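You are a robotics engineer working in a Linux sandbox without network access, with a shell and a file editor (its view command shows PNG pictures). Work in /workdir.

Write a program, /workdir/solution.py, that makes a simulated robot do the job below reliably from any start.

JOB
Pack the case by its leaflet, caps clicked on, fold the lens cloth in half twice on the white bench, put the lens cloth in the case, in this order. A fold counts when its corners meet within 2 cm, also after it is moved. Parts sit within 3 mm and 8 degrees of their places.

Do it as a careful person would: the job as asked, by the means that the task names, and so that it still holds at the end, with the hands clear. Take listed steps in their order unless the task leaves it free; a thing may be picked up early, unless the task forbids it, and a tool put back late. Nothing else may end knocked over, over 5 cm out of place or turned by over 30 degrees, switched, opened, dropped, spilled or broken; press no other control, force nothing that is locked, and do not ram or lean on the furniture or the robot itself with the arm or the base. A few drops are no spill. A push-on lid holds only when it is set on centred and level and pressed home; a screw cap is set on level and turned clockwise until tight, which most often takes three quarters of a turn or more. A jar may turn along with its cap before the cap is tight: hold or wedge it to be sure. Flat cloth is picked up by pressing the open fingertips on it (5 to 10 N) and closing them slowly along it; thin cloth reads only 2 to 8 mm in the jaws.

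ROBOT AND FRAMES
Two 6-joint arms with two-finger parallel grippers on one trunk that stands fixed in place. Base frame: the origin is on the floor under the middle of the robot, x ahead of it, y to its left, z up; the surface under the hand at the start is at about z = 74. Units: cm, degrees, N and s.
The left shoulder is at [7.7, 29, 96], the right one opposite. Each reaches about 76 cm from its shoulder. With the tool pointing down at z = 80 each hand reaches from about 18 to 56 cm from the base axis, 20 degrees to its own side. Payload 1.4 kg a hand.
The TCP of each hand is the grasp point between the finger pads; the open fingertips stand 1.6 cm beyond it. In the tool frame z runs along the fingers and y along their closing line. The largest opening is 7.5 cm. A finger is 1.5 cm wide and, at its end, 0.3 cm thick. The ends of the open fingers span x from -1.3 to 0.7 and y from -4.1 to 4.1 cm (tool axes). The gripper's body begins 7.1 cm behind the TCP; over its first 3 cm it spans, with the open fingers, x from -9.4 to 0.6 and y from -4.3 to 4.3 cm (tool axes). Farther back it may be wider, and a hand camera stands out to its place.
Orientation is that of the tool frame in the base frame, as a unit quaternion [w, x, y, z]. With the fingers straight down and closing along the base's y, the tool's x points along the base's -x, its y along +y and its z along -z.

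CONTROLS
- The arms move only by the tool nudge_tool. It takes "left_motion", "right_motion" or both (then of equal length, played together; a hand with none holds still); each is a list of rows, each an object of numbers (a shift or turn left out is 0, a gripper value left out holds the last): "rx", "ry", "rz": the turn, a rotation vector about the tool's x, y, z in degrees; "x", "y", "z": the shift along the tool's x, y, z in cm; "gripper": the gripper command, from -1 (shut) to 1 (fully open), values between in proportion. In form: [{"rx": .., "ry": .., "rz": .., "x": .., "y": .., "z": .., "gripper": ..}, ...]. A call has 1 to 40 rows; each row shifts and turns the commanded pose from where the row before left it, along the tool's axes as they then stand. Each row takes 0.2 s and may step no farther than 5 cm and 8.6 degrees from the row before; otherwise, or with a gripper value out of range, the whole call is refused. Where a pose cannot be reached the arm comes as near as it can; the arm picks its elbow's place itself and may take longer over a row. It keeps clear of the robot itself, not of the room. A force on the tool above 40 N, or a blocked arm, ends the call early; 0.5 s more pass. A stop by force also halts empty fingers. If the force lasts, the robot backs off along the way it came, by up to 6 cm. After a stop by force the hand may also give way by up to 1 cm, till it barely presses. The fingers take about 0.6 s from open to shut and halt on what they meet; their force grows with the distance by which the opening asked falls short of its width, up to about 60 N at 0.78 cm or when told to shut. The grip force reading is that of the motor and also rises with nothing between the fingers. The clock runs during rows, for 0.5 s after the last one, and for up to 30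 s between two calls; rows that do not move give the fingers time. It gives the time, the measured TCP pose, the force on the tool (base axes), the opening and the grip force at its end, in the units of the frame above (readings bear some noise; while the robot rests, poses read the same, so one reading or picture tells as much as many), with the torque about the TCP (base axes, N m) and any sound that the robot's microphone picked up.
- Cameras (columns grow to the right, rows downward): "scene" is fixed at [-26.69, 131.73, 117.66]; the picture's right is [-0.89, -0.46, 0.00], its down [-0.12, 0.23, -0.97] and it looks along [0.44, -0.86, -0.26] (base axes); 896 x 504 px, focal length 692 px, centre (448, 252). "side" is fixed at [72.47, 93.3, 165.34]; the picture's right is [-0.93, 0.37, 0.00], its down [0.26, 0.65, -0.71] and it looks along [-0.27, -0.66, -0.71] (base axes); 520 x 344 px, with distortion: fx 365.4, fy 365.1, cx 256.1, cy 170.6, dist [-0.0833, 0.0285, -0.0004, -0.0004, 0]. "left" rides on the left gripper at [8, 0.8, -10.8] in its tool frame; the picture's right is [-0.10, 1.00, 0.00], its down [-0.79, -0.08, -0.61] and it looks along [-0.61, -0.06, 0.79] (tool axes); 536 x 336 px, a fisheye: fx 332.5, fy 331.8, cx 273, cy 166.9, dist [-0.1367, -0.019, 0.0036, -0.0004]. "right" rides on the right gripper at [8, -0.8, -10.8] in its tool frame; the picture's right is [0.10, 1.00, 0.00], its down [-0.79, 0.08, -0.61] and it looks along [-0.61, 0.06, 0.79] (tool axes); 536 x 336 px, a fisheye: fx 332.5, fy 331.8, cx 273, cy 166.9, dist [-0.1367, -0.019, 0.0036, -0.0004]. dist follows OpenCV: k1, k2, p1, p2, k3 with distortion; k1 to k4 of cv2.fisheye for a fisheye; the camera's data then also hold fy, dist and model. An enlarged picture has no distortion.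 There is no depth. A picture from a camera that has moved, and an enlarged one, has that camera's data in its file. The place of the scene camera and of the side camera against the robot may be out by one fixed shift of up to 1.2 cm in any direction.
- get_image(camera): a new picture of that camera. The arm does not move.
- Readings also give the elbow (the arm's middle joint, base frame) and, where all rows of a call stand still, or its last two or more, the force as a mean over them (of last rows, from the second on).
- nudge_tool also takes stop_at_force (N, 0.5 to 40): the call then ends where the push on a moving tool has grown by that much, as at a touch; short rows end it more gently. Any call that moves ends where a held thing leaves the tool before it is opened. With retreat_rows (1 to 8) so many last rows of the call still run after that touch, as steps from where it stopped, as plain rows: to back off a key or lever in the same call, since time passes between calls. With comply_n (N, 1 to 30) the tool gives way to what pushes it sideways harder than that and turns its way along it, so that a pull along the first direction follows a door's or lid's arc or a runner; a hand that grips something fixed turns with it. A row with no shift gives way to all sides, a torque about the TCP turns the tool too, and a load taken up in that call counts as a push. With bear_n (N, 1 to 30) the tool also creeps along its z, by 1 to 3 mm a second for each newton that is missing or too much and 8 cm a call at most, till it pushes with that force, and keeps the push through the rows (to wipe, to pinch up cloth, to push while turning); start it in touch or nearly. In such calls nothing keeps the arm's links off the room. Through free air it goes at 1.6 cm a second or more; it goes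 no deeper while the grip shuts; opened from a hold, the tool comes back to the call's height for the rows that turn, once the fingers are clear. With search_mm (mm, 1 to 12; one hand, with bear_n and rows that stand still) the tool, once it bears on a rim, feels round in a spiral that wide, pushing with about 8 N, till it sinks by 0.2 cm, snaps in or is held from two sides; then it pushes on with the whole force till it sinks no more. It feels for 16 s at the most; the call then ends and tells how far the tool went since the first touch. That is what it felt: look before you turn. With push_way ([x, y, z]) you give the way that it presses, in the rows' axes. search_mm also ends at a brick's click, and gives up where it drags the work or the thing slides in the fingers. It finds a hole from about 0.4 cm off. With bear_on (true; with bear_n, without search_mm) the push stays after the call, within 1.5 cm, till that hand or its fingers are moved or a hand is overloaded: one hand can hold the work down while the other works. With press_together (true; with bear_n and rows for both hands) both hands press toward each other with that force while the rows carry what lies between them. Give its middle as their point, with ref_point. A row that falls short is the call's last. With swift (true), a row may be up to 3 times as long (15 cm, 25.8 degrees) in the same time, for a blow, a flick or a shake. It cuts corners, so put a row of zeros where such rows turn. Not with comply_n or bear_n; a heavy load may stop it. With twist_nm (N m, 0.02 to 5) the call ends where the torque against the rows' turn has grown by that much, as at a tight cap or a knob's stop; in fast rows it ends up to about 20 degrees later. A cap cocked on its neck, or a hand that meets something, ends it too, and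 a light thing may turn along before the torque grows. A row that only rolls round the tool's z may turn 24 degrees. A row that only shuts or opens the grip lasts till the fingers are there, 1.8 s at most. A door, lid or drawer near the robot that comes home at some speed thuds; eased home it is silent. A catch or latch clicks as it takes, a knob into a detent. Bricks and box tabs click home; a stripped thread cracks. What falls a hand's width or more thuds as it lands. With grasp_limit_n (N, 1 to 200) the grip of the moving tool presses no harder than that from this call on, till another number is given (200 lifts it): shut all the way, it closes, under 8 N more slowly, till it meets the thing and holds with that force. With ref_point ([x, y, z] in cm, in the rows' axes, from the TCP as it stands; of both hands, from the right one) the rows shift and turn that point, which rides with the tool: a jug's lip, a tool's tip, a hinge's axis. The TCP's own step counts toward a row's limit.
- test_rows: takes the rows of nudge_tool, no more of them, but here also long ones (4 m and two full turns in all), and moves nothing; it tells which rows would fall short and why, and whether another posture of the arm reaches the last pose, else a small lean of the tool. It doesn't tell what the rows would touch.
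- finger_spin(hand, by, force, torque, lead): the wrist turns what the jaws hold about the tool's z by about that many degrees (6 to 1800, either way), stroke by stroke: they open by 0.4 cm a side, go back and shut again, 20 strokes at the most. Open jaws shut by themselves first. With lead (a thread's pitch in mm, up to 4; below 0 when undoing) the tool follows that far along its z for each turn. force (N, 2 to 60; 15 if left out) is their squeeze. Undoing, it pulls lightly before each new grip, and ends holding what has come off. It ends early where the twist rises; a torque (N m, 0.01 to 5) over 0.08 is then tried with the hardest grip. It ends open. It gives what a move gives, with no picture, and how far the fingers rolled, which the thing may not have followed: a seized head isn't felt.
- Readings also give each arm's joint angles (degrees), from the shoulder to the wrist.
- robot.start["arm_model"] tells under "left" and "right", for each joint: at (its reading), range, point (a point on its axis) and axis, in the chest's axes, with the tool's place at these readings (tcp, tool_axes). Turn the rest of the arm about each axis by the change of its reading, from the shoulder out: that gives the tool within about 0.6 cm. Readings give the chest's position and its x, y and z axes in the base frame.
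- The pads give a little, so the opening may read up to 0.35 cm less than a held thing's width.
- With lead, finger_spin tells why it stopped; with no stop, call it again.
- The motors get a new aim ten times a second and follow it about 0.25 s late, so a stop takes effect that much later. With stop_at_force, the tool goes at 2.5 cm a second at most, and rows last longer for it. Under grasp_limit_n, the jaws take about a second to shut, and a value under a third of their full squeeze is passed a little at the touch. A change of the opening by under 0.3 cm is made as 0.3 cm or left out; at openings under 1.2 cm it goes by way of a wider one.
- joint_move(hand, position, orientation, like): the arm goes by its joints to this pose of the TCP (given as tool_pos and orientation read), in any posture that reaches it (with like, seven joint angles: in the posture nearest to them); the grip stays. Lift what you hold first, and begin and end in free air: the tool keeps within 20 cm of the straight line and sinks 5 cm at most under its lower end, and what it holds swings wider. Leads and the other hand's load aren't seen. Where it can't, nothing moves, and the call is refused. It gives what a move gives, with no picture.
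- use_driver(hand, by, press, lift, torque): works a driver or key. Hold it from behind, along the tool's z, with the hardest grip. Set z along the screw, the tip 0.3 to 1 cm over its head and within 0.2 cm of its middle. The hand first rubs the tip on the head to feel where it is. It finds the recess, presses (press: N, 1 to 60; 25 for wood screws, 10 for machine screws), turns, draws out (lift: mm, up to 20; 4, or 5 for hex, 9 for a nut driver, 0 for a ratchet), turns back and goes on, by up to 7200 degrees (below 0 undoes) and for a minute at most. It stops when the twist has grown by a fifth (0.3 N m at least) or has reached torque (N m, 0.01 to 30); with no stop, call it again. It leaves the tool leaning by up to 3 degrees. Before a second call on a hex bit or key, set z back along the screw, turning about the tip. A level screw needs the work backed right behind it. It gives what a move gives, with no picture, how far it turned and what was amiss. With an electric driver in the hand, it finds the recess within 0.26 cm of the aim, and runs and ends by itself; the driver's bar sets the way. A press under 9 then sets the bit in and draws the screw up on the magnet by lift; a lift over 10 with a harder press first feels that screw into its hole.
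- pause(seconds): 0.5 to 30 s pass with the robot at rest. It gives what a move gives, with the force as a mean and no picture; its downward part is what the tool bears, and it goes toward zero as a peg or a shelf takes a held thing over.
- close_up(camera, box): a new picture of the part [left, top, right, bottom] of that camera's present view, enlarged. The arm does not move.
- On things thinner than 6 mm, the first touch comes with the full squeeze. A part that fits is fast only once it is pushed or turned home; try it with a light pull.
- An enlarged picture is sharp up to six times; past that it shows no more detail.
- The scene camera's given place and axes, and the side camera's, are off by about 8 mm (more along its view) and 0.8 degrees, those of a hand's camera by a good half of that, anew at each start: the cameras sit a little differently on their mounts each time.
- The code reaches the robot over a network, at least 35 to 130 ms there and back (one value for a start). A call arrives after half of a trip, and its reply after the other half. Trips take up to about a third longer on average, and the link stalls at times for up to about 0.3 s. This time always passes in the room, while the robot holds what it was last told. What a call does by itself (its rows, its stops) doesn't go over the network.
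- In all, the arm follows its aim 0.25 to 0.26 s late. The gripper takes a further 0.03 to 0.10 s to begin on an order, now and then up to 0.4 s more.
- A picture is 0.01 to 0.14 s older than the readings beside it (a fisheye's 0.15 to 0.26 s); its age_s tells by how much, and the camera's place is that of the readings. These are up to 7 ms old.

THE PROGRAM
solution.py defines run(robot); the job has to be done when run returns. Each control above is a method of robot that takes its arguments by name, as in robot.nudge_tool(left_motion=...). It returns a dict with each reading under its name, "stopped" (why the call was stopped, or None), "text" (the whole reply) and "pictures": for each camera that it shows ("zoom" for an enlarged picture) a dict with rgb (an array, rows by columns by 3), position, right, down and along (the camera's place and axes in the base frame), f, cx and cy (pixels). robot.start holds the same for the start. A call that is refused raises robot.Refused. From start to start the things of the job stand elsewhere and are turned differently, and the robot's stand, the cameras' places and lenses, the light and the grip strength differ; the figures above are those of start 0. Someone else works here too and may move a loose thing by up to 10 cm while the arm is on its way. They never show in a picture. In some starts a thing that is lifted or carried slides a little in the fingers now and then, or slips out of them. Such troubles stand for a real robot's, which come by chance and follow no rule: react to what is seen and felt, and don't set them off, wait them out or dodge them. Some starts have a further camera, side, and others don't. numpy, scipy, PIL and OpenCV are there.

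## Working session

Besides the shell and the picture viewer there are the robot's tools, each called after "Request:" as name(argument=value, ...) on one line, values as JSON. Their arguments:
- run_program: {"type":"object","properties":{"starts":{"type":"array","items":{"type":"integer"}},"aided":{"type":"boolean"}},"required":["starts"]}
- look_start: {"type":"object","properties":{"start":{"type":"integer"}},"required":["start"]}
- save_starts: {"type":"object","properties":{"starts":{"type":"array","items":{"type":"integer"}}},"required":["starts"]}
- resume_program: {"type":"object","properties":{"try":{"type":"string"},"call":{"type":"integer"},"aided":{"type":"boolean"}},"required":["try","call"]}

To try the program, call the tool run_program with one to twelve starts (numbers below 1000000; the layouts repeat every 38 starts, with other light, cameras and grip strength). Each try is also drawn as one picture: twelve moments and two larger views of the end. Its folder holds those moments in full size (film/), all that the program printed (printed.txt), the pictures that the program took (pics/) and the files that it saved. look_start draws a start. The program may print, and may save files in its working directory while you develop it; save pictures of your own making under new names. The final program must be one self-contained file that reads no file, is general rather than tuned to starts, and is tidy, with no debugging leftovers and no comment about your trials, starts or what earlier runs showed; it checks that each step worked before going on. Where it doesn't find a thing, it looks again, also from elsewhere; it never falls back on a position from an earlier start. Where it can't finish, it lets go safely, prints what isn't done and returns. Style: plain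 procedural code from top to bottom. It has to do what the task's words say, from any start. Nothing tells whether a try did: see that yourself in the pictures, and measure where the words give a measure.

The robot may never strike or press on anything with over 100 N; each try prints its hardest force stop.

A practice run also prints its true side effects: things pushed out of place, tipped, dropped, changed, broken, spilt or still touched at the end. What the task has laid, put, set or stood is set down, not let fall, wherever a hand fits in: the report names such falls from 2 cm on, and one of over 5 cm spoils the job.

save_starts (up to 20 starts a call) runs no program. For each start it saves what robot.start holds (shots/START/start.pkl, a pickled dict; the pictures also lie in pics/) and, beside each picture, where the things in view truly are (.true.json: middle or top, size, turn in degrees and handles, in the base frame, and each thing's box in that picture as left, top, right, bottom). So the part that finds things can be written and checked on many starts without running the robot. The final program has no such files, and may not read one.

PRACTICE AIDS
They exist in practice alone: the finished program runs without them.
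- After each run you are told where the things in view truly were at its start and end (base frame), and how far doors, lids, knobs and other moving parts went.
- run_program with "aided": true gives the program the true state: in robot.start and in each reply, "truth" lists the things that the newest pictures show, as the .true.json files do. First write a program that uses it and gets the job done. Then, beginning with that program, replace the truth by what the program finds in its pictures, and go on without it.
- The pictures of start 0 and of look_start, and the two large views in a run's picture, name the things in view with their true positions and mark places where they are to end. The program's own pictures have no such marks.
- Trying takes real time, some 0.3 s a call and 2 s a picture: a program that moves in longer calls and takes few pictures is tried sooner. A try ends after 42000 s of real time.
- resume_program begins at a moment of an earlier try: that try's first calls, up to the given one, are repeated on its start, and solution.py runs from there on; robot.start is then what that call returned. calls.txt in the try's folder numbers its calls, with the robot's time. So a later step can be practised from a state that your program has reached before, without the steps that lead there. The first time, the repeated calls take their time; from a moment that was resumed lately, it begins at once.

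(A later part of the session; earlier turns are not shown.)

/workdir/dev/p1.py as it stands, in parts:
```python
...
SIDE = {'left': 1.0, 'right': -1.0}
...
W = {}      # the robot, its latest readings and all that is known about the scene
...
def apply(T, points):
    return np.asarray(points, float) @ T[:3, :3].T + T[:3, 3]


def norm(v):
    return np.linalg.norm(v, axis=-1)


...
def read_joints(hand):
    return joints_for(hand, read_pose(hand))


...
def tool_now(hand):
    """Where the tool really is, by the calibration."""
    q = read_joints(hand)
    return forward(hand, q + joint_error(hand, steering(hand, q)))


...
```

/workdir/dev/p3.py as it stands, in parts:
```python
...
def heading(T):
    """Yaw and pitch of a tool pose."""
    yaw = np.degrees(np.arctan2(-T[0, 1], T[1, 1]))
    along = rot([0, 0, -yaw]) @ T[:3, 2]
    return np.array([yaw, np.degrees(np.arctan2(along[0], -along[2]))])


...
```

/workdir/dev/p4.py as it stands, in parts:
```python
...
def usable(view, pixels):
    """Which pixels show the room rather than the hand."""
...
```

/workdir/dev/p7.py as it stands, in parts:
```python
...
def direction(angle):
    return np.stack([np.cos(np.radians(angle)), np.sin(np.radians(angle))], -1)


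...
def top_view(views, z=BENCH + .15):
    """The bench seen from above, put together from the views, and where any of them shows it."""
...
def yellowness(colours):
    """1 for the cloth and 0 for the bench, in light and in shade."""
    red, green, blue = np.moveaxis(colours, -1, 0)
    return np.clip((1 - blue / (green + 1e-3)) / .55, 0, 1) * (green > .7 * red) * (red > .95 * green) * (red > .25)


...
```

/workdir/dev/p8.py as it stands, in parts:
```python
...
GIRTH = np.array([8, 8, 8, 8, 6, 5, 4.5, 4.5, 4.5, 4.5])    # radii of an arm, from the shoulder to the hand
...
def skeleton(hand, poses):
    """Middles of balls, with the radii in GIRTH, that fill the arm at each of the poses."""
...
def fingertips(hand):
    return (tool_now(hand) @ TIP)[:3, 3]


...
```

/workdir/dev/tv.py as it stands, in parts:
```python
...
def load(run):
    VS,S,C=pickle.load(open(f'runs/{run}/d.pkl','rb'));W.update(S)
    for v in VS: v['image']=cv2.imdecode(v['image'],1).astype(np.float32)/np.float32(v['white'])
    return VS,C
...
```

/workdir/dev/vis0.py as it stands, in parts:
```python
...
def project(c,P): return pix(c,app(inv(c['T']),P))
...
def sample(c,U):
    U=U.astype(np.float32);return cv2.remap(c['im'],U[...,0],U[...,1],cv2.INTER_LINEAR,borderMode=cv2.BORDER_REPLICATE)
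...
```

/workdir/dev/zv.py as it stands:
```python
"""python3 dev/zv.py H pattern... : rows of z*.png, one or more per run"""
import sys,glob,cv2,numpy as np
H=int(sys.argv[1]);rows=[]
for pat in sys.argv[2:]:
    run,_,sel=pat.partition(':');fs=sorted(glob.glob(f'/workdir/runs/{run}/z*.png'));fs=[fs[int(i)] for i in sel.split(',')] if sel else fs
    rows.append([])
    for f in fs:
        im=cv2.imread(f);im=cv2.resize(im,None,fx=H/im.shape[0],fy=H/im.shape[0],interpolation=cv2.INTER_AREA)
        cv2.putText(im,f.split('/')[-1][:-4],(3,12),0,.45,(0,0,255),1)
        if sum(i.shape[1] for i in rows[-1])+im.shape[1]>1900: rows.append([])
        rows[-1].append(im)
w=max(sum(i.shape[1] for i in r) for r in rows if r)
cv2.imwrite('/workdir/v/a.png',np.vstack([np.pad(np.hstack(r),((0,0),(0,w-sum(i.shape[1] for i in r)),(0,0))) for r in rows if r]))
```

Request:
run_program(starts=[42,49,61,68,43,52], aided=true)

```text
start 42: the program ran to its end; ended at 187 s after 69 calls; force stops 0; side effects: ck cloth is still touched; picture: runs/068_start42/film.png
truly, at the start (base frame, cm): polish tin middle [31.2, -34.3, 75.6], turned -82.0 degrees; eye loupe middle [37.9, -22.4, 75.8], turned -93.0 degrees; lens brush middle [37.7, -28.2, 77.8], turned 51.0 degrees; dust blower middle [34.0, -43.2, 78.6], turned 106.0 degrees; swab tube middle [38.0, -8.8, 77.5], turned -84.0 degrees; lens cleaner middle [29.7, -26.4, 78.1], turned -116.0 degrees; cleaner cap middle [36.3, -3.0, 75.3], turned 171.0 degrees; swab cap middle [28.4, -4.0, 74.7], turned -64.0 degrees; polish cap middle [29.4, -19.3, 74.6], turned -78.0 degrees; lens cloth middle [47.6, 25.7, 74.0], its own corners [[33.2, 40.5, 74.1], [32.8, 12.4, 74.1], [61.1, 11.4, 74.1], [61.6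, 39.5, 74.1]], 100% lying open; white bench top [59.0, -1.5, 74.0], turned -90.0 degrees; case top [53.0, -25.9, 74.5], turned -90.0 degrees; blue case middle [53.0, -19.5, 75.2], turned -90.0 degrees
truly, at the end (base frame, cm): polish tin middle [31.2, -34.3, 75.6], turned -82.0 degrees; eye loupe middle [37.9, -22.4, 75.8], turned -93.0 degrees; lens brush middle [37.7, -28.2, 77.8], turned 51.0 degrees; dust blower middle [34.0, -43.2, 78.6], turned 106.0 degrees; swab tube middle [38.0, -8.8, 77.5], turned -84.0 degrees; lens cleaner middle [29.7, -26.4, 78.1], turned -116.0 degrees; cleaner cap middle [36.3, -3.0, 75.3], turned 171.0 degrees; swab cap middle [28.4, -4.0, 74.7], turned -64.0 degrees; polish cap middle [29.4, -19.3, 74.6], turned -78.0 degrees; lens cloth middle [42.9, 27.5, 77.7], its own corners [[55.8, 26.7, 74.4], [30.2, 31.3, 74.1], [30.2, 28.7, 74.1], [46.4, 28.5, 74.0]], 25% lying open; white bench top [59.0, -1.5, 74.0], turned -90.0 degrees; case top [53.0, -25.9, 74.5], turned -90.0 degrees; blue case middle [53.0, -19.5, 75.2], turned -90.0 degrees
FAILED rouble('the cloth slipped from the fingers')
<run_path>.Trouble: the cloth slipped from the fingers

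start 49: the program ran to its end; ended at 314 s after 144 calls; force stops 0; side effects: none; picture: runs/068_start49/film.png
truly, at the start (base frame, cm): polish tin middle [38.0, -22.0, 75.6], turned -149.0 degrees; eye loupe middle [39.4, -46.9, 75.8], turned -65.0 degrees; lens brush middle [28.4, -19.5, 77.8], turned 173.0 degrees; dust blower middle [30.0, -39.6, 78.6], turned -156.0 degrees; swab tube middle [38.0, -32.6, 77.5], turned -173.0 degrees; lens cleaner middle [34.2, -14.1, 78.1], turned 105.0 degrees; cleaner cap middle [33.0, -5.1, 75.3], turned 153.0 degrees; swab cap middle [38.8, -6.2, 74.7], turned -56.0 degrees; polish cap middle [29.2, -28.3, 74.6], turned 79.0 degrees; lens cloth middle [51.2, 20.3, 74.0], its own corners [[39.4, 37.3, 74.1], [34.4, 9.7, 74.1], [62.2, 4.1, 74.1], [67.3, 31.7, 74.1]], 100% lying open; white bench top [59.0, -6.5, 74.0], turned -90.0 degrees; case top [53.0, -30.9, 74.5], turned -90.0 degrees; blue case middle [53.0, -24.5, 75.2], turned -90.0 degrees
truly, at the end (base frame, cm): polish tin middle [38.0, -22.0, 75.6], turned -149.0 degrees; eye loupe middle [39.4, -46.9, 75.8], turned -65.0 degrees; lens brush middle [28.4, -19.5, 77.8], turned 173.0 degrees; dust blower middle [30.0, -39.6, 78.6], turned -156.0 degrees; swab tube middle [38.0, -32.6, 77.5], turned -173.0 degrees; lens cleaner middle [34.2, -14.1, 78.1], turned 105.0 degrees; cleaner cap middle [33.0, -5.1, 75.3], turned 153.0 degrees; swab cap middle [38.8, -6.2, 74.7], turned -56.0 degrees; polish cap middle [29.2, -28.3, 74.6], turned 79.0 degrees; lens cloth middle [39.4, 14.9, 74.5], its own corners [[45.0, 22.8, 74.1], [41.9, 23.0, 74.7], [39.5, 8.6, 75.6], [43.4, 23.9, 74.1]], 28% lying open; white bench top [59.0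, -6.5, 74.0], turned -90.0 degrees; case top [53.0, -30.9, 74.5], turned -90.0 degrees; blue case middle [53.0, -24.5, 75.2], turned -90.0 degrees
fold 1 gap -1.7 -0.0 shear -1.4 -1.5
rel2 u [ 3.5  0.5 -6.   2.1] v [  2.9   3.6 -10.8   4.3] max 17.2

start 61: the program ran to its end; ended at 283 s after 124 calls; force stops 0; side effects: none; picture: runs/068_start61/film.png
truly, at the start (base frame, cm): polish tin middle [35.1, -39.2, 75.6], turned 99.0 degrees; eye loupe middle [44.4, -17.0, 75.8], turned 0.0 degrees; lens brush middle [43.0, -9.6, 77.8], turned -24.0 degrees; dust blower middle [37.4, -20.7, 78.6], turned -95.0 degrees; swab tube middle [32.8, -27.6, 77.5], turned -59.0 degrees; lens cleaner middle [43.8, -31.3, 78.1], turned 73.0 degrees; cleaner cap middle [41.1, 3.3, 75.3], turned -56.0 degrees; swab cap middle [33.9, 7.1, 74.7], turned -25.0 degrees; polish cap middle [33.4, -12.1, 74.6], turned 20.0 degrees; lens cloth middle [51.1, 27.5, 74.0], its own corners [[40.8, 45.5, 74.1], [33.4, 18.4, 74.1], [60.6, 10.4, 74.1], [68.1, 37.5, 74.1]], 100% lying open; white bench top [64.0, 3.5, 74.0], turned -90.0 degrees; case top [58.0, -20.9, 74.5], turned -90.0 degrees; blue case middle [58.0, -14.5, 75.2], turned -90.0 degrees
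truly, at the end (base frame, cm): polish tin middle [35.1, -39.2, 75.6], turned 99.0 degrees; eye loupe middle [44.4, -17.0, 75.8], turned 0.0 degrees; lens brush middle [43.0, -9.6, 77.8], turned -24.0 degrees; dust blower middle [37.4, -20.7, 78.6], turned -95.0 degrees; swab tube middle [32.8, -27.6, 77.5], turned -59.0 degrees; lens cleaner middle [43.8, -31.3, 78.1], turned 73.0 degrees; cleaner cap middle [41.1, 3.3, 75.3], turned -56.0 degrees; swab cap middle [33.9, 7.1, 74.7], turned -25.0 degrees; polish cap middle [33.4, -12.1, 74.6], turned 20.0 degrees; lens cloth middle [42.5, 19.1, 74.4], its own corners [[50.9, 23.0, 74.1], [50.3, 24.0, 74.3], [49.7, 24.8, 74.9], [49.5, 25.9, 74.2]], 29% lying open; white bench top [64.0, 3.5, 74.0], turned -90.0 degrees; case top [58.0, -20.9, 74.5], turned -90.0 degrees; blue case middle [58.0, -14.5, 75.2], turned -90.0 degrees
fold 1 gap -2.6 -0.3 shear -1.8 -1.7
rel2 u [ 1.1  0.3 -0.5 -0.9] v [-1.2 -0.4  0.3  1.3] max 3.2

start 68: the program ran to its end; ended at 283 s after 136 calls; force stops 0; side effects: none; picture: runs/068_start68/film.png
truly, at the start (base frame, cm): polish tin middle [40.2, -47.1, 75.6], turned -83.0 degrees; eye loupe middle [38.0, -30.1, 75.8], turned 155.0 degrees; lens brush middle [36.6, -22.4, 77.8], turned -58.0 degrees; dust blower middle [31.2, -43.0, 78.6], turned -77.0 degrees; swab tube middle [24.5, -21.0, 77.5], turned 141.0 degrees; lens cleaner middle [35.8, -13.5, 78.1], turned 143.0 degrees; cleaner cap middle [41.7, -3.5, 75.3], turned -29.0 degrees; swab cap middle [30.8, -3.3, 74.7], turned 1.0 degrees; polish cap middle [30.8, -22.9, 74.6], turned -96.0 degrees; lens cloth middle [46.5, 15.8, 74.0], its own corners [[27.8, 24.5, 74.1], [37.6, -1.7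, 74.1], [64.3, 7.4, 74.1], [54.6, 33.8, 74.1]], 100% lying open; white bench top [59.0, -6.5, 74.0], turned -90.0 degrees; case top [53.0, -30.9, 74.5], turned -90.0 degrees; blue case middle [53.0, -24.5, 75.2], turned -90.0 degrees
truly, at the end (base frame, cm): polish tin middle [40.2, -47.1, 75.6], turned -83.0 degrees; eye loupe middle [38.0, -30.1, 75.8], turned 155.0 degrees; lens brush middle [36.6, -22.4, 77.8], turned -58.0 degrees; dust blower middle [31.2, -43.0, 78.6], turned -77.0 degrees; swab tube middle [24.5, -21.0, 77.5], turned 141.0 degrees; lens cleaner middle [35.8, -13.5, 78.1], turned 143.0 degrees; cleaner cap middle [41.7, -3.5, 75.3], turned -29.0 degrees; swab cap middle [30.8, -3.3, 74.7], turned 1.0 degrees; polish cap middle [30.8, -22.9, 74.6], turned -96.0 degrees; lens cloth middle [36.5, 16.2, 74.4], its own corners [[45.5, 20.4, 74.1], [41.4, 23.5, 74.2], [41.2, 23.6, 75.7], [43.8, 22.9, 74.1]], 31% lying open; white bench top [59.0, -6.5, 74.0], turned -90.0 degrees; case top [53.0, -30.9, 74.5], turned -90.0 degrees; blue case middle [53.0, -24.5, 75.2], turned -90.0 degrees
fold 1 gap -2.3 -0.1 shear -1.9 -2.1
rel2 u [ 2.3 -1.5 -1.7  0.9] v [-2.3  1.   1.1  0.1] max 5.5

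start 43: the program ran to its end; ended at 216 s after 92 calls; force stops 0; side effects: none; picture: runs/068_start43/film.png
truly, at the start (base frame, cm): polish tin middle [38.4, -30.8, 75.6], turned 38.0 degrees; eye loupe middle [37.1, -14.2, 75.8], turned -1.0 degrees; lens brush middle [30.1, -13.9, 77.8], turned -83.0 degrees; dust blower middle [44.8, -44.4, 78.6], turned 178.0 degrees; swab tube middle [28.4, -23.6, 77.5], turned 72.0 degrees; lens cleaner middle [37.7, -4.5, 78.1], turned 145.0 degrees; cleaner cap middle [31.8, 7.7, 75.3], turned 27.0 degrees; swab cap middle [33.0, 2.2, 74.7], turned 22.0 degrees; polish cap middle [36.9, -22.5, 74.6], turned -29.0 degrees; lens cloth middle [47.9, 27.9, 74.0], its own corners [[32.5, 41.6, 74.1], [34.2, 13.5, 74.1], [62.5, 14.7, 74.1], [60.8, 42.8, 74.1]], 100% lying open; white bench top [59.0, 3.5, 74.0], turned -90.0 degrees; case top [53.0, -20.9, 74.5], turned -90.0 degrees; blue case middle [53.0, -14.5, 75.2], turned -90.0 degrees
truly, at the end (base frame, cm): polish tin middle [38.4, -30.8, 75.6], turned 38.0 degrees; eye loupe middle [37.1, -14.2, 75.8], turned -1.0 degrees; lens brush middle [30.1, -13.9, 77.8], turned -83.0 degrees; dust blower middle [44.8, -44.4, 78.6], turned 178.0 degrees; swab tube middle [28.4, -23.6, 77.5], turned 72.0 degrees; lens cleaner middle [37.7, -4.5, 78.1], turned 145.0 degrees; cleaner cap middle [31.8, 7.7, 75.3], turned 27.0 degrees; swab cap middle [33.0, 2.2, 74.7], turned 22.0 degrees; polish cap middle [36.9, -22.5, 74.6], turned -29.0 degrees; lens cloth middle [47.4, 18.6, 74.2], its own corners [[63.2, 21.2, 74.1], [35.7, 27.4, 74.2], [34.3, 27.7, 74.1], [62.2, 23.5, 74.2]], 55% lying open; white bench top [59.0, 3.5, 74.0], turned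 -90.0 degrees; case top [53.0, -20.9, 74.5], turned -90.0 degrees; blue case middle [53.0, -14.5, 75.2], turned -90.0 degrees; leaflet middle [76.2, -0.9, 87.3], turned -96.0 degrees
fold 1 gap -2.1 -0.0 shear -1.4 -1.4
FAILED   raise Trouble('there is no way to ' + what)
<run_path>.Trouble: there is no way to fold the strip

start 52: the program ran to its end; ended at 359 s after 166 calls; force stops 0; side effects: none; picture: runs/068_start52/film.png
truly, at the start (base frame, cm): polish tin middle [41.4, -38.1, 75.6], turned -83.0 degrees; eye loupe middle [48.7, -14.3, 75.8], turned -99.0 degrees; lens brush middle [47.9, -7.1, 77.8], turned -152.0 degrees; dust blower middle [57.4, -45.2, 78.6], turned 39.0 degrees; swab tube middle [49.5, -30.1, 77.5], turned 164.0 degrees; lens cleaner middle [42.0, -27.0, 78.1], turned -85.0 degrees; cleaner cap middle [38.3, 5.8, 75.3], turned 114.0 degrees; swab cap middle [45.7, 2.6, 74.7], turned -108.0 degrees; polish cap middle [39.2, -13.2, 74.6], turned -110.0 degrees; lens cloth middle [58.0, 28.8, 74.0], its own corners [[45.1, 44.9, 74.1], [41.9, 17.0, 74.1], [70.0, 13.3, 74.1], [73.3, 41.2, 74.1]], 100% lying open; white bench top [69.0, 3.5, 74.0], turned -90.0 degrees; case top [63.0, -20.9, 74.5], turned -90.0 degrees; blue case middle [63.0, -14.5, 75.2], turned -90.0 degrees
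truly, at the end (base frame, cm): polish tin middle [41.4, -38.1, 75.6], turned -83.0 degrees; eye loupe middle [48.7, -14.3, 75.8], turned -99.0 degrees; lens brush middle [47.9, -7.1, 77.8], turned -152.0 degrees; dust blower middle [57.4, -45.2, 78.6], turned 39.0 degrees; swab tube middle [49.5, -30.1, 77.5], turned 164.0 degrees; lens cleaner middle [42.0, -27.0, 78.1], turned -85.0 degrees; cleaner cap middle [38.3, 5.8, 75.3], turned 114.0 degrees; swab cap middle [45.7, 2.6, 74.7], turned -108.0 degrees; polish cap middle [39.2, -13.2, 74.6], turned -110.0 degrees; lens cloth middle [51.9, 15.8, 74.4], its own corners [[59.5, 20.0, 74.1], [58.2, 22.5, 74.1], [60.0, 22.3, 74.9], [58.1, 22.7, 74.1]], 30% lying open; white bench top [69.0, 3.5, 74.0], turned -90.0 degrees; case top [63.0, -20.9, 74.5], turned -90.0 degrees; blue case middle [63.0, -14.5, 75.2], turned -90.0 degrees; leaflet middle [85.6, -11.8, 87.3], turned -87.0 degrees
fold 1 gap -2.6 -0.1 shear -1.6 -1.7
rel2 u [ 1.1 -0.6 -0.3 -0.2] v [-1.9  0.4  0.7  0.8] max 3.2
```

```bash
cd /workdir; for r in runs/068*; do head -1 $r/log.txt; grep -E "^(shut2|stroked2|rel2|waited|off|   !|<run)" $r/log.txt | sed 's/  */ /g' | cut -c1-150; done; python3 dev/zv.py 170 068_start42:1,3 068_start49:1 068_start61:1 2>/dev/null
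```

```text
{'endz': 0.5}
 ! 67 stopped in row 5 (left hand): the arm was blocked (arm near the other arm); the commanded pose is now the measured one stopped in row 5 (left ha
<run_path>.Trouble: the cloth slipped from the fingers
{'inl': 3.3}
<run_path>.Trouble: there is no way to fold the strip
{'gape': 3.6}
shut2 u [28.2 1.8 0.2 27.4] v [-0.9 -0.6 -0.4 0.7] z [0.2 0.3 0.1 0.1] max 28.0 w 0.68 0.86 [ 3. -0.2 -0.2] [ 3.1 -11.3 0.6] 95
stroked2 u [16.3 13.2 7.6 14.8] v [ 0.2 0.8 -13.3 1.5] z [0.1 0.7 3. 0.1] max 16.8 w 4.58 4.55 [18.8 1.6 0.2] [18.6 -9.3 0.7] 105
rel2 u [16.3 13.3 6.8 14.9] v [ -0. 0.7 -13.7 1.3] z [0.1 0.7 1.9 0.1] max 17.2 w 4.58 4.55 [18.5 1.6 6. ] [ 16.7 -10.3 4.1] 106
waited u [16.3 13.3 6.8 14.9] v [ -0. 0.7 -13.7 1.3] z [0.1 0.7 1.9 0.1] max 17.2 w 7.46 4.55 [-0.3 -4.6 16.7] [-15.8 -64.2 24.1] 112
off u [16.3 13.3 8.8 14.9] v [ -0. 0.7 -13.1 1.3] z [0.1 0.7 1.6 0.1] max 15.7 w 0.0 4.55 [11.2 -7.6 5. ] [-15.8 -64.2 24.1] 116
off u [16.3 13.3 8.8 14.9] v [ -0. 0.7 -13.1 1.3] z [0.1 0.7 1.6 0.1] max 15.7 w 0.0 4.55 [ 11.3 -18.8 4.6] [-15.8 -64.2 24.1] 120
off u [16.3 13.3 8.7 14.9] v [ -0. 0.7 -13.2 1.3] z [0.1 0.7 1.6 0.1] max 15.9 w 0.0 4.55 [ 11.3 -13.5 4.7] [-15.8 -64.2 24.1] 124
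{'gape': 4.2, 'out': 1.0}
shut2 u [29.1 2.8 2.8 27.6] v [-1.4 -0.2 0. 1. ] z [0.1 1.4 0.1 0.2] max 26.3 w 0.2 0.43 [ 2.3 -1.1 -0.1] [ 2.9 -12.6 0.1] 113
stroked2 u [16.9 15. 15.6 15.3] v [-1.7 0.5 1. 0.8] z [0.1 0.2 0.5 0.1] max 3.0 w 4.35 4.32 [18. -0. 0.3] [ 17.9 -11.7 0.2] 123
rel2 u [17. 15.3 15.5 15.6] v [-2.8 -0.5 -0.1 -0.1] z [0.1 0.2 1.3 0.1] max 3.2 w 4.35 4.32 [17.2 -0.1 4.1] [ 16.5 -13. 3.3] 124
waited u [17. 15.3 15.5 15.6] v [-2.8 -0.5 -0.1 -0.1] z [0.1 0.2 1.3 0.1] max 3.2 w 7.51 4.32 [ 9.1 -6.5 16.7] [ -0.7 -73.9 23.9] 134
off u [17.8 16.5 17.7 16.6] v [-3. -0.5 -0.4 -0.3] z [0.1 0.1 1.2 0.1] max 3.0 w 0.0 4.32 [16.7 -1.5 4.3] [ -0.7 -73.9 23.9] 138
off u [18.4 16.6 17.7 16.6] v [-2.1 -0.1 0.4 0.2] z [0.1 0.1 1.2 0.1] max 3.0 w 0.0 4.32 [ 16.7 -12.9 4. ] [ -0.7 -73.9 23.9] 142
off u [19.9 18. 19.8 17.9] v [-2.1 0. 0.3 0.2] z [0.1 0.1 0.9 0.1] max 3.0 w 0.0 4.32 [16.6 -7.3 4. ] [ -0.7 -73.9 23.9] 146
{'gape': 6.5, 'stroke': 5.5}
shut2 u [29.2 3.9 4. 27.3] v [-1.9 -0.4 -0.3 0.8] z [0.1 2.8 0.1 0.2] max 25.5 w 0.29 0.97 [ 3.2 -1.3 -0.5] [ 4.6 -12.7 0.1] 93
stroked2 u [16. 15.1 14.4 13.9] v [-0.2 0.7 1.2 2.3] z [0.1 0.3 0.9 0.2] max 3.2 w 4.35 4.56 [17.4 0.1 0.7] [ 18.4 -11.3 0.3] 103
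rel2 u [16. 15.1 14.4 13.9] v [-0.2 0.7 1.3 2.3] z [0.1 0.3 0.9 0.2] max 3.2 w 4.35 4.56 [17.2 0.2 6.4] [ 18.1 -11.5 5.2] 104
waited u [16. 15.1 14.4 13.9] v [-0.2 0.7 1.3 2.3] z [0.1 0.3 0.9 0.2] max 3.2 w 7.5 4.56 [ 7.8 -4.3 16.7] [ 4.6 -72.9 24. ] 112
{'squeeze': 8}
shut2 u [29.5 3.1 3. 27.7] v [-0.8 -0.2 0. 1.4] z [0.1 1.3 0.1 0.2] max 26.5 w 0.23 0.43 [ 2.5 -0.2 -0.5] [ 4.5 -11.3 0.6] 103
stroked2 u [15.9 11.5 11.2 14.1] v [1.9 4.4 4.3 3.9] z [0.1 0.2 1.8 0.1] max 5.5 w 4.32 4.59 [14.6 3.7 0.4] [14.1 -7.8 0.6] 113
rel2 u [15.7 11.9 11.7 14.3] v [0. 3.3 3.4 2.4] z [0.1 0.2 1.7 0.1] max 5.5 w 4.32 4.52 [14.1 3.9 6.5] [ 10.1 -10.2 1.5] 114
waited u [15.8 12.1 11.9 14.4] v [-0.9 2.7 2.8 1.8] z [0.1 0.2 1.7 0.1] max 5.6 w 7.49 4.52 [ 5.5 -7.4 16.6] [-14.1 -63.9 24.3] 124
```

```bash
cd /workdir; grep -v -e "   fit" -e settle runs/068_start42/log.txt | cut -c1-250 | sed -n '2,22p' | grep -v "^ *File\|~~\|look at"; grep -h "^fold \[" runs/068*/log.txt runs/056*/log.txt | cut -c1-70 | grep -v " 90 "; cat > dev/t73.py <<'EOF'
from tv import *
VS,C=load('068_start42')
for r in [c for c in C if c][-3:]:
    W['reply']=r;B=[skeleton(h,tool_now(h)[None])[0] for h in SIDE];g=norm(B[0][:,None]-B[1])-GIRTH[:,None]-GIRTH
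    print(fingertips('left'),fingertips('right'),g.min().round(1),np.unravel_index(g.argmin(),g.shape),[heading(tool_now(h)).round() for h in SIDE],read_joints('left').round(),read_joints('right').round())
print(B[0][2:],B[1][2:],apply(tool_now('left'),[9,0,-11]),apply(tool_now('right'),[-9.4,0,-9]))
EOF
cd dev; python3 t73.py
```

```text
cost reach the cloth with both hands -0.6
FLAT call 42 (array([46.87, 23.39]), 86.5526123046875, 22.957475662231445, 27.596654891967773)
cost lay down the folded cloth 1.3
aim right [60.93 11.77] [32.55 12.99] -0.303117852924986
aim left None None None
fold [43.05 13.47] 10 [ 0. 35.  0.] [0. 5. 0.]
pair 62.34512800124547
pair 452.3755129144344
pair 454.52077947501493
pair 524.4264163094286
pair 515.5762371394982
pair 456.1541586945754
pair 457.30732252279887
   ! 67 stopped in row 5 (left hand): the arm was blocked (arm near the other arm); the commanded pose is now the measured one stopped in row 5 (left hand): the arm was blocked (arm near the other arm); the commanded pose is now the measured one
Traceback (most recent call last):
fold [43.05 13.47] 10 [ 0. 35.  0.] [0. 5. 0.]
fold [45.89 13.13] -10 [ 0. 35.  0.] [ 0. 15.  0.]
fold [45.6  11.18] 10 [ 0. 35.  0.] [ 0. 15.  0.]
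fold [51.66 11.23] -10 [ 0. 45.  0.] [ 0. 15.  0.]
fold [46.15 11.2 ] -10 [ 0. 35.  0.] [ 0. 15.  0.]
fold [45.6   9.18] 10 [-12.  35.   0.] [0. 5. 0.]
fold [46.25 11.29] 0 1 [ 0. 35.  0.] [ 0. 15.  0.]
fold [45.94 13.4 ] -10 1 [ 0. 25.  0.] [ 0. 15.  0.]
fold [45.75 17.16] 0 1 [ 0. 45.  0.] [ 0. 15.  0.]
fold [46.75 11.27] 0 1 [ 0. 35.  0.] [ 0. 15.  0.]
fold [49.92 13.28] -10 1 [ 0. 45.  0.] [ 0. 15.  0.]
fold [46.17 11.29] -10 1 [ 0. 35.  0.] [ 0. 15.  0.]
fold [47.    9.15] 0 1 [-12.  35.   0.] [0. 5. 0.]
[49.56 27.61 81.89] [32.06 24.27 83.11] 3.4 (np.int64(7), np.int64(9)) [array([-128.,  -12.]), array([18., 44.])] [   2.   18.  143.  -28.   72. -116.] [ 67.  44.  84.   3. 105.  50.]
[49.55 27.59 81.89] [32.06 24.27 83.11] 3.4 (np.int64(7), np.int64(9)) [array([-128.,  -12.]), array([18., 44.])] [   2.   18.  143.  -28.   72. -116.] [ 67.  44.  84.   3. 105.  50.]
[49.55 27.59 81.89] [32.07 24.25 83.1 ] 3.4 (np.int64(7), np.int64(9)) [array([-128.,  -12.]), array([18., 44.])] [   2.   18.  143.  -28.   72. -116.] [ 67.  44.  84.   3. 105.  50.]
[[ 16.83  29.68 120.88]
 [ 22.54  29.5  122.7 ]
 [ 24.4   29.45 116.89]
 [ 26.25  29.39 111.08]
 [ 28.11  29.34 105.27]
 [ 29.96  29.28  99.46]
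 [ 35.1   29.12  93.97]
 [ 38.71  27.33  90.09]] [[ 14.77 -10.73 114.15]
 [ 16.3   -7.39 118.89]
 [ 18.29  -3.   115.16]
 [ 20.29   1.39 111.42]
 [ 22.29   5.77 107.68]
 [ 24.29  10.16 103.95]
 [ 26.49  14.98  98.6 ]
 [ 29.47  17.79  94.78]] [45.8  38.61 91.48] [34.52 18.65 96.41]
```

```bash
cd /workdir/dev; cat > t74.py <<'EOF'
from tv import *
VS,C=load('068_start42');vs=[v for v in VS if 34<v['n']<=42];print([(v['n'],v['hand'],v['white']) for v in vs])
v=vs[-1];im,seen=top_view([v]);y=yellowness(im);a=(im[...,::-1]*190).clip(0,255).astype(np.uint8)[60:240,230:420][::-1,::-1];b=(np.dstack([seen*80,y*255,y*255])).astype(np.uint8)[60:240,230:420][::-1,::-1]
cv2.imwrite('v/a.png',np.hstack([(v['image']*v['white']).clip(0,255).astype(np.uint8)[...,::-1],cv2.resize(a,(354,336)),cv2.resize(b,(354,336))]))
EOF
python3 t74.py; sed -n '/^def make_view/,/^def place_view/p' p2.py
```

```text
[(35, 'left', array([168., 167., 158.], dtype=float32)), (37, 'left', array([164., 163., 155.], dtype=float32)), (39, 'left', array([151., 151., 142.], dtype=float32)), (41, 'left', array([166., 166., 156.], dtype=float32))]
def make_view(hand, picture, white=None):
    """A hand camera's picture in bench-white units, with its optics and the arm's state."""
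    rgb = picture['rgb'].astype(np.float32)
    if white is None:
        top = rgb.max(2)
        pale = (rgb.min(2) > .6 * top) & (top > 40)
        white = np.median(rgb[pale & (top >= np.percentile(top[pale], 60))], 0) if pale.any() else np.full(3, 160.)
    axes = Rotation.from_matrix(np.array([picture['right'], picture['down'], picture['along']]).T).as_matrix()
    view = {'hand': hand, 'image': rgb / np.float32(white), 'white': white, 'q': read_joints(hand),
            'steer': steering(hand, read_joints(hand)), 'opening': opening(hand),
            'given': inv(read_pose(hand)) @ pose(axes, picture['position']),
            'f': np.array([picture['f'], picture.get('fy', picture['f'])]),
            'centre': np.array([picture['cx'], picture['cy']]),
            'dist': picture['dist'] if picture.get('model') == 'fisheye' else None}
    place_view(view)
    return view


def place_view(view):
```

View /workdir/v/a.png

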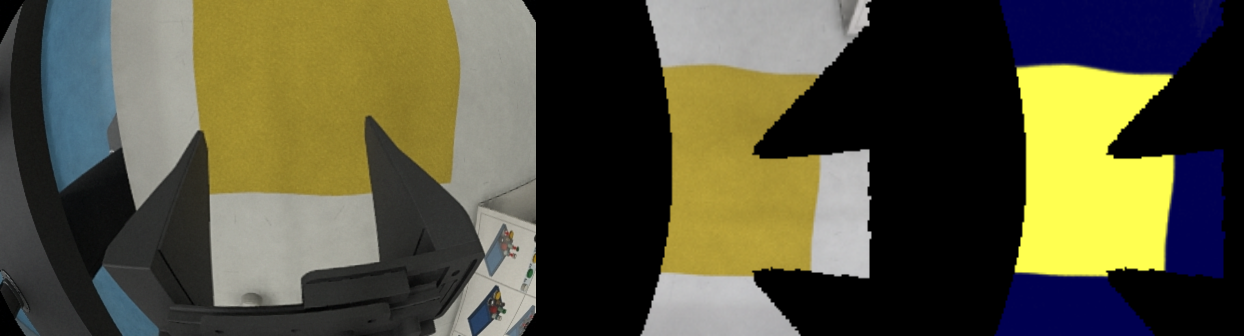

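```bash
cd /workdir; for s in 68 61 52; do grep -E "^(o |aim|laid2|landed2)" runs/068_start$s/log.txt | tail -n +3 | sed -E 's/  */ /g;s/([0-9]\.[0-9]{2})[0-9]+/\1/g' | cut -c1-150; done
```

```text
o [29.7 19.3] 7.16
aim right [31.55 5.85] [32.39 6.4 ]
aim left [29.64 20.82] [29.5 19.83]
landed2 u [30.1 2. 0. 28.2] v [-1.1 -0.2 0. 1.1] z [0.1 0.2 0.1 0.2] max 30.1 w 4.98 4.95 [ 1. -0.2 -0.6] [ 3.3 -11.8 0.5] 100
aim far [45.47 22.85] [43.24 23.86] 3.62 0.75
aim far [43.24 23.86] [41.41 25.17] 3.62 0.75
aim far [41.41 25.17] None 3.62 0.75
aim far [41.41 25.17] None 3.62 0.75
laid2 u [15.9 8.9 8.8 14. ] v [2. 3.9 3.7 4. ] z [0.1 2.6 1.3 0.2] max 7.7 w 0.23 0.33 [8.3 3.6 0.7] [11.2 -6.9 1.3] 112
o [35.4 26.8] -13.14
aim right [31.9 12.74] [32.24 12.76]
aim left [35.05 27.36] [34.43 26.66]
landed2 u [29.8 1.7 -0.1 28.1] v [-1.5 -0.4 -0.1 1.1] z [0.1 0.2 0.1 0.2] max 29.9 w 6.49 6.51 [ 1.3 -1.2 -0.5] [ 2.4 -13. 0. ] 90
aim far [50.55 24.02] None 5.46 0.84
aim far [50.55 24.02] None 5.46 0.84
aim far [50.55 24.02] None 5.46 0.84
aim far [50.55 24.02] None 5.46 0.84
laid2 u [16. 10.7 10.7 13.9] v [-0.2 0.4 0.9 2.3] z [0.1 4.2 1.4 0.2] max 6.7 w 0.21 0.97 [ 9.9 -0.1 0.8] [ 11.1 -11.4 0.7] 102
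o [40.6 26.5] -12.94
aim right [37.74 12.92] [38.21 12.66]
aim left [40.93 27.72] [40.34 26.51]
landed2 u [29.8 1.7 0. 28.1] v [-1.4 -0.1 0. 1.2] z [0.1 0.2 0.1 0.2] max 29.8 w 4.26 4.26 [ 0.7 -1.1 -0.2] [ 1.8 -12.9 -0.1] 110
aim far [56.33 24.4 ] [54.64 24.63] 3.05 1.11
aim far [54.64 24.63] [54.92 24.24] 3.05 1.11
aim far [54.92 24.24] None 3.05 1.11
aim far [54.92 24.24] None 3.05 1.11
laid2 u [16.7 11.7 11.6 15.1] v [-1.4 0.6 0.8 1. ] z [0.1 2.4 1. 0.1] max 5.9 w 0.2 0.43 [11.4 -0.2 0.6] [ 12.2 -11.4 0.8] 122
```

```bash
cd /workdir/dev; cat > t75.py <<'EOF'
from tv import *
ims=[]
for a in sys.argv[1:]:
    run,ns=a.split(':');VS,C=load(run);n0,n1=eval(ns)
    for v in VS:
        if n0<=v['n']<=n1:
            im=np.ascontiguousarray((v['image']*v['white']).clip(0,255).astype(np.uint8)[...,::-1]);im=cv2.resize(im,None,fx=200/im.shape[0],fy=200/im.shape[0],interpolation=cv2.INTER_AREA);cv2.putText(im,f"{run[-2:]} {v['n']}",(4,190),0,.45,(0,0,255));ims.append(im)
rows=[[]]
for im in ims:
    if sum(i.shape[1] for i in rows[-1])+im.shape[1]>1950: rows.append([])
    rows[-1].append(im)
w=max(sum(i.shape[1] for i in r) for r in rows)
cv2.imwrite('v/a.png',np.vstack([np.pad(np.hstack(r),((0,0),(0,w-sum(i.shape[1] for i in r)),(0,0))) for r in rows]))
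EOF
python3 t75.py 068_start68:106,111 068_start61:96,101 068_start52:116,121
```

```text
(no output)
```

View /workdir/v/a.png

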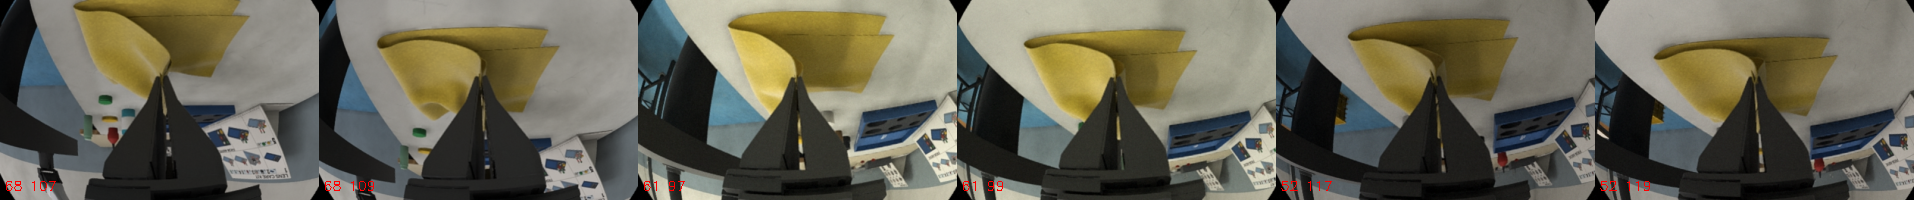

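```bash
cd /workdir/dev; cat > t76.py <<'EOF'
from tv import *
ims=[]
for run,n,far,course in (('068_start61',99,[50.55,24.02],-58),('068_start68',109,[43.24,23.86],-38)):
    VS,C=load(run);v=[v for v in VS if v['n']==n][0];course+=90
    a=np.arange(-5,5,.05);P=np.array(far)+a[::-1,None,None]*direction(course)+a[::-1,None]*direction(course+90);px=project(v,np.dstack([P,np.full(P.shape[:2],74.15)]))
    c=sample(v['image'],px);ims+=[(c[...,::-1]*200).clip(0,255).astype(np.uint8),np.dstack([usable(v,px)*120,yellowness(c)*255,yellowness(c)*255]).astype(np.uint8)];print(c[170,100],yellowness(c)[170,100],v['white'],v['camera'][:3,3])
cv2.imwrite('v/a.png',np.hstack(ims))
EOF
python3 t76.py
```

```text
[0.78 0.68 0.34] 0.9145975 [183. 182. 162.] [44.82 37.06 85.33]
[0.77 0.67 0.33] 0.9173641 [155. 152. 147.] [34.29 33.49 84.72]
```

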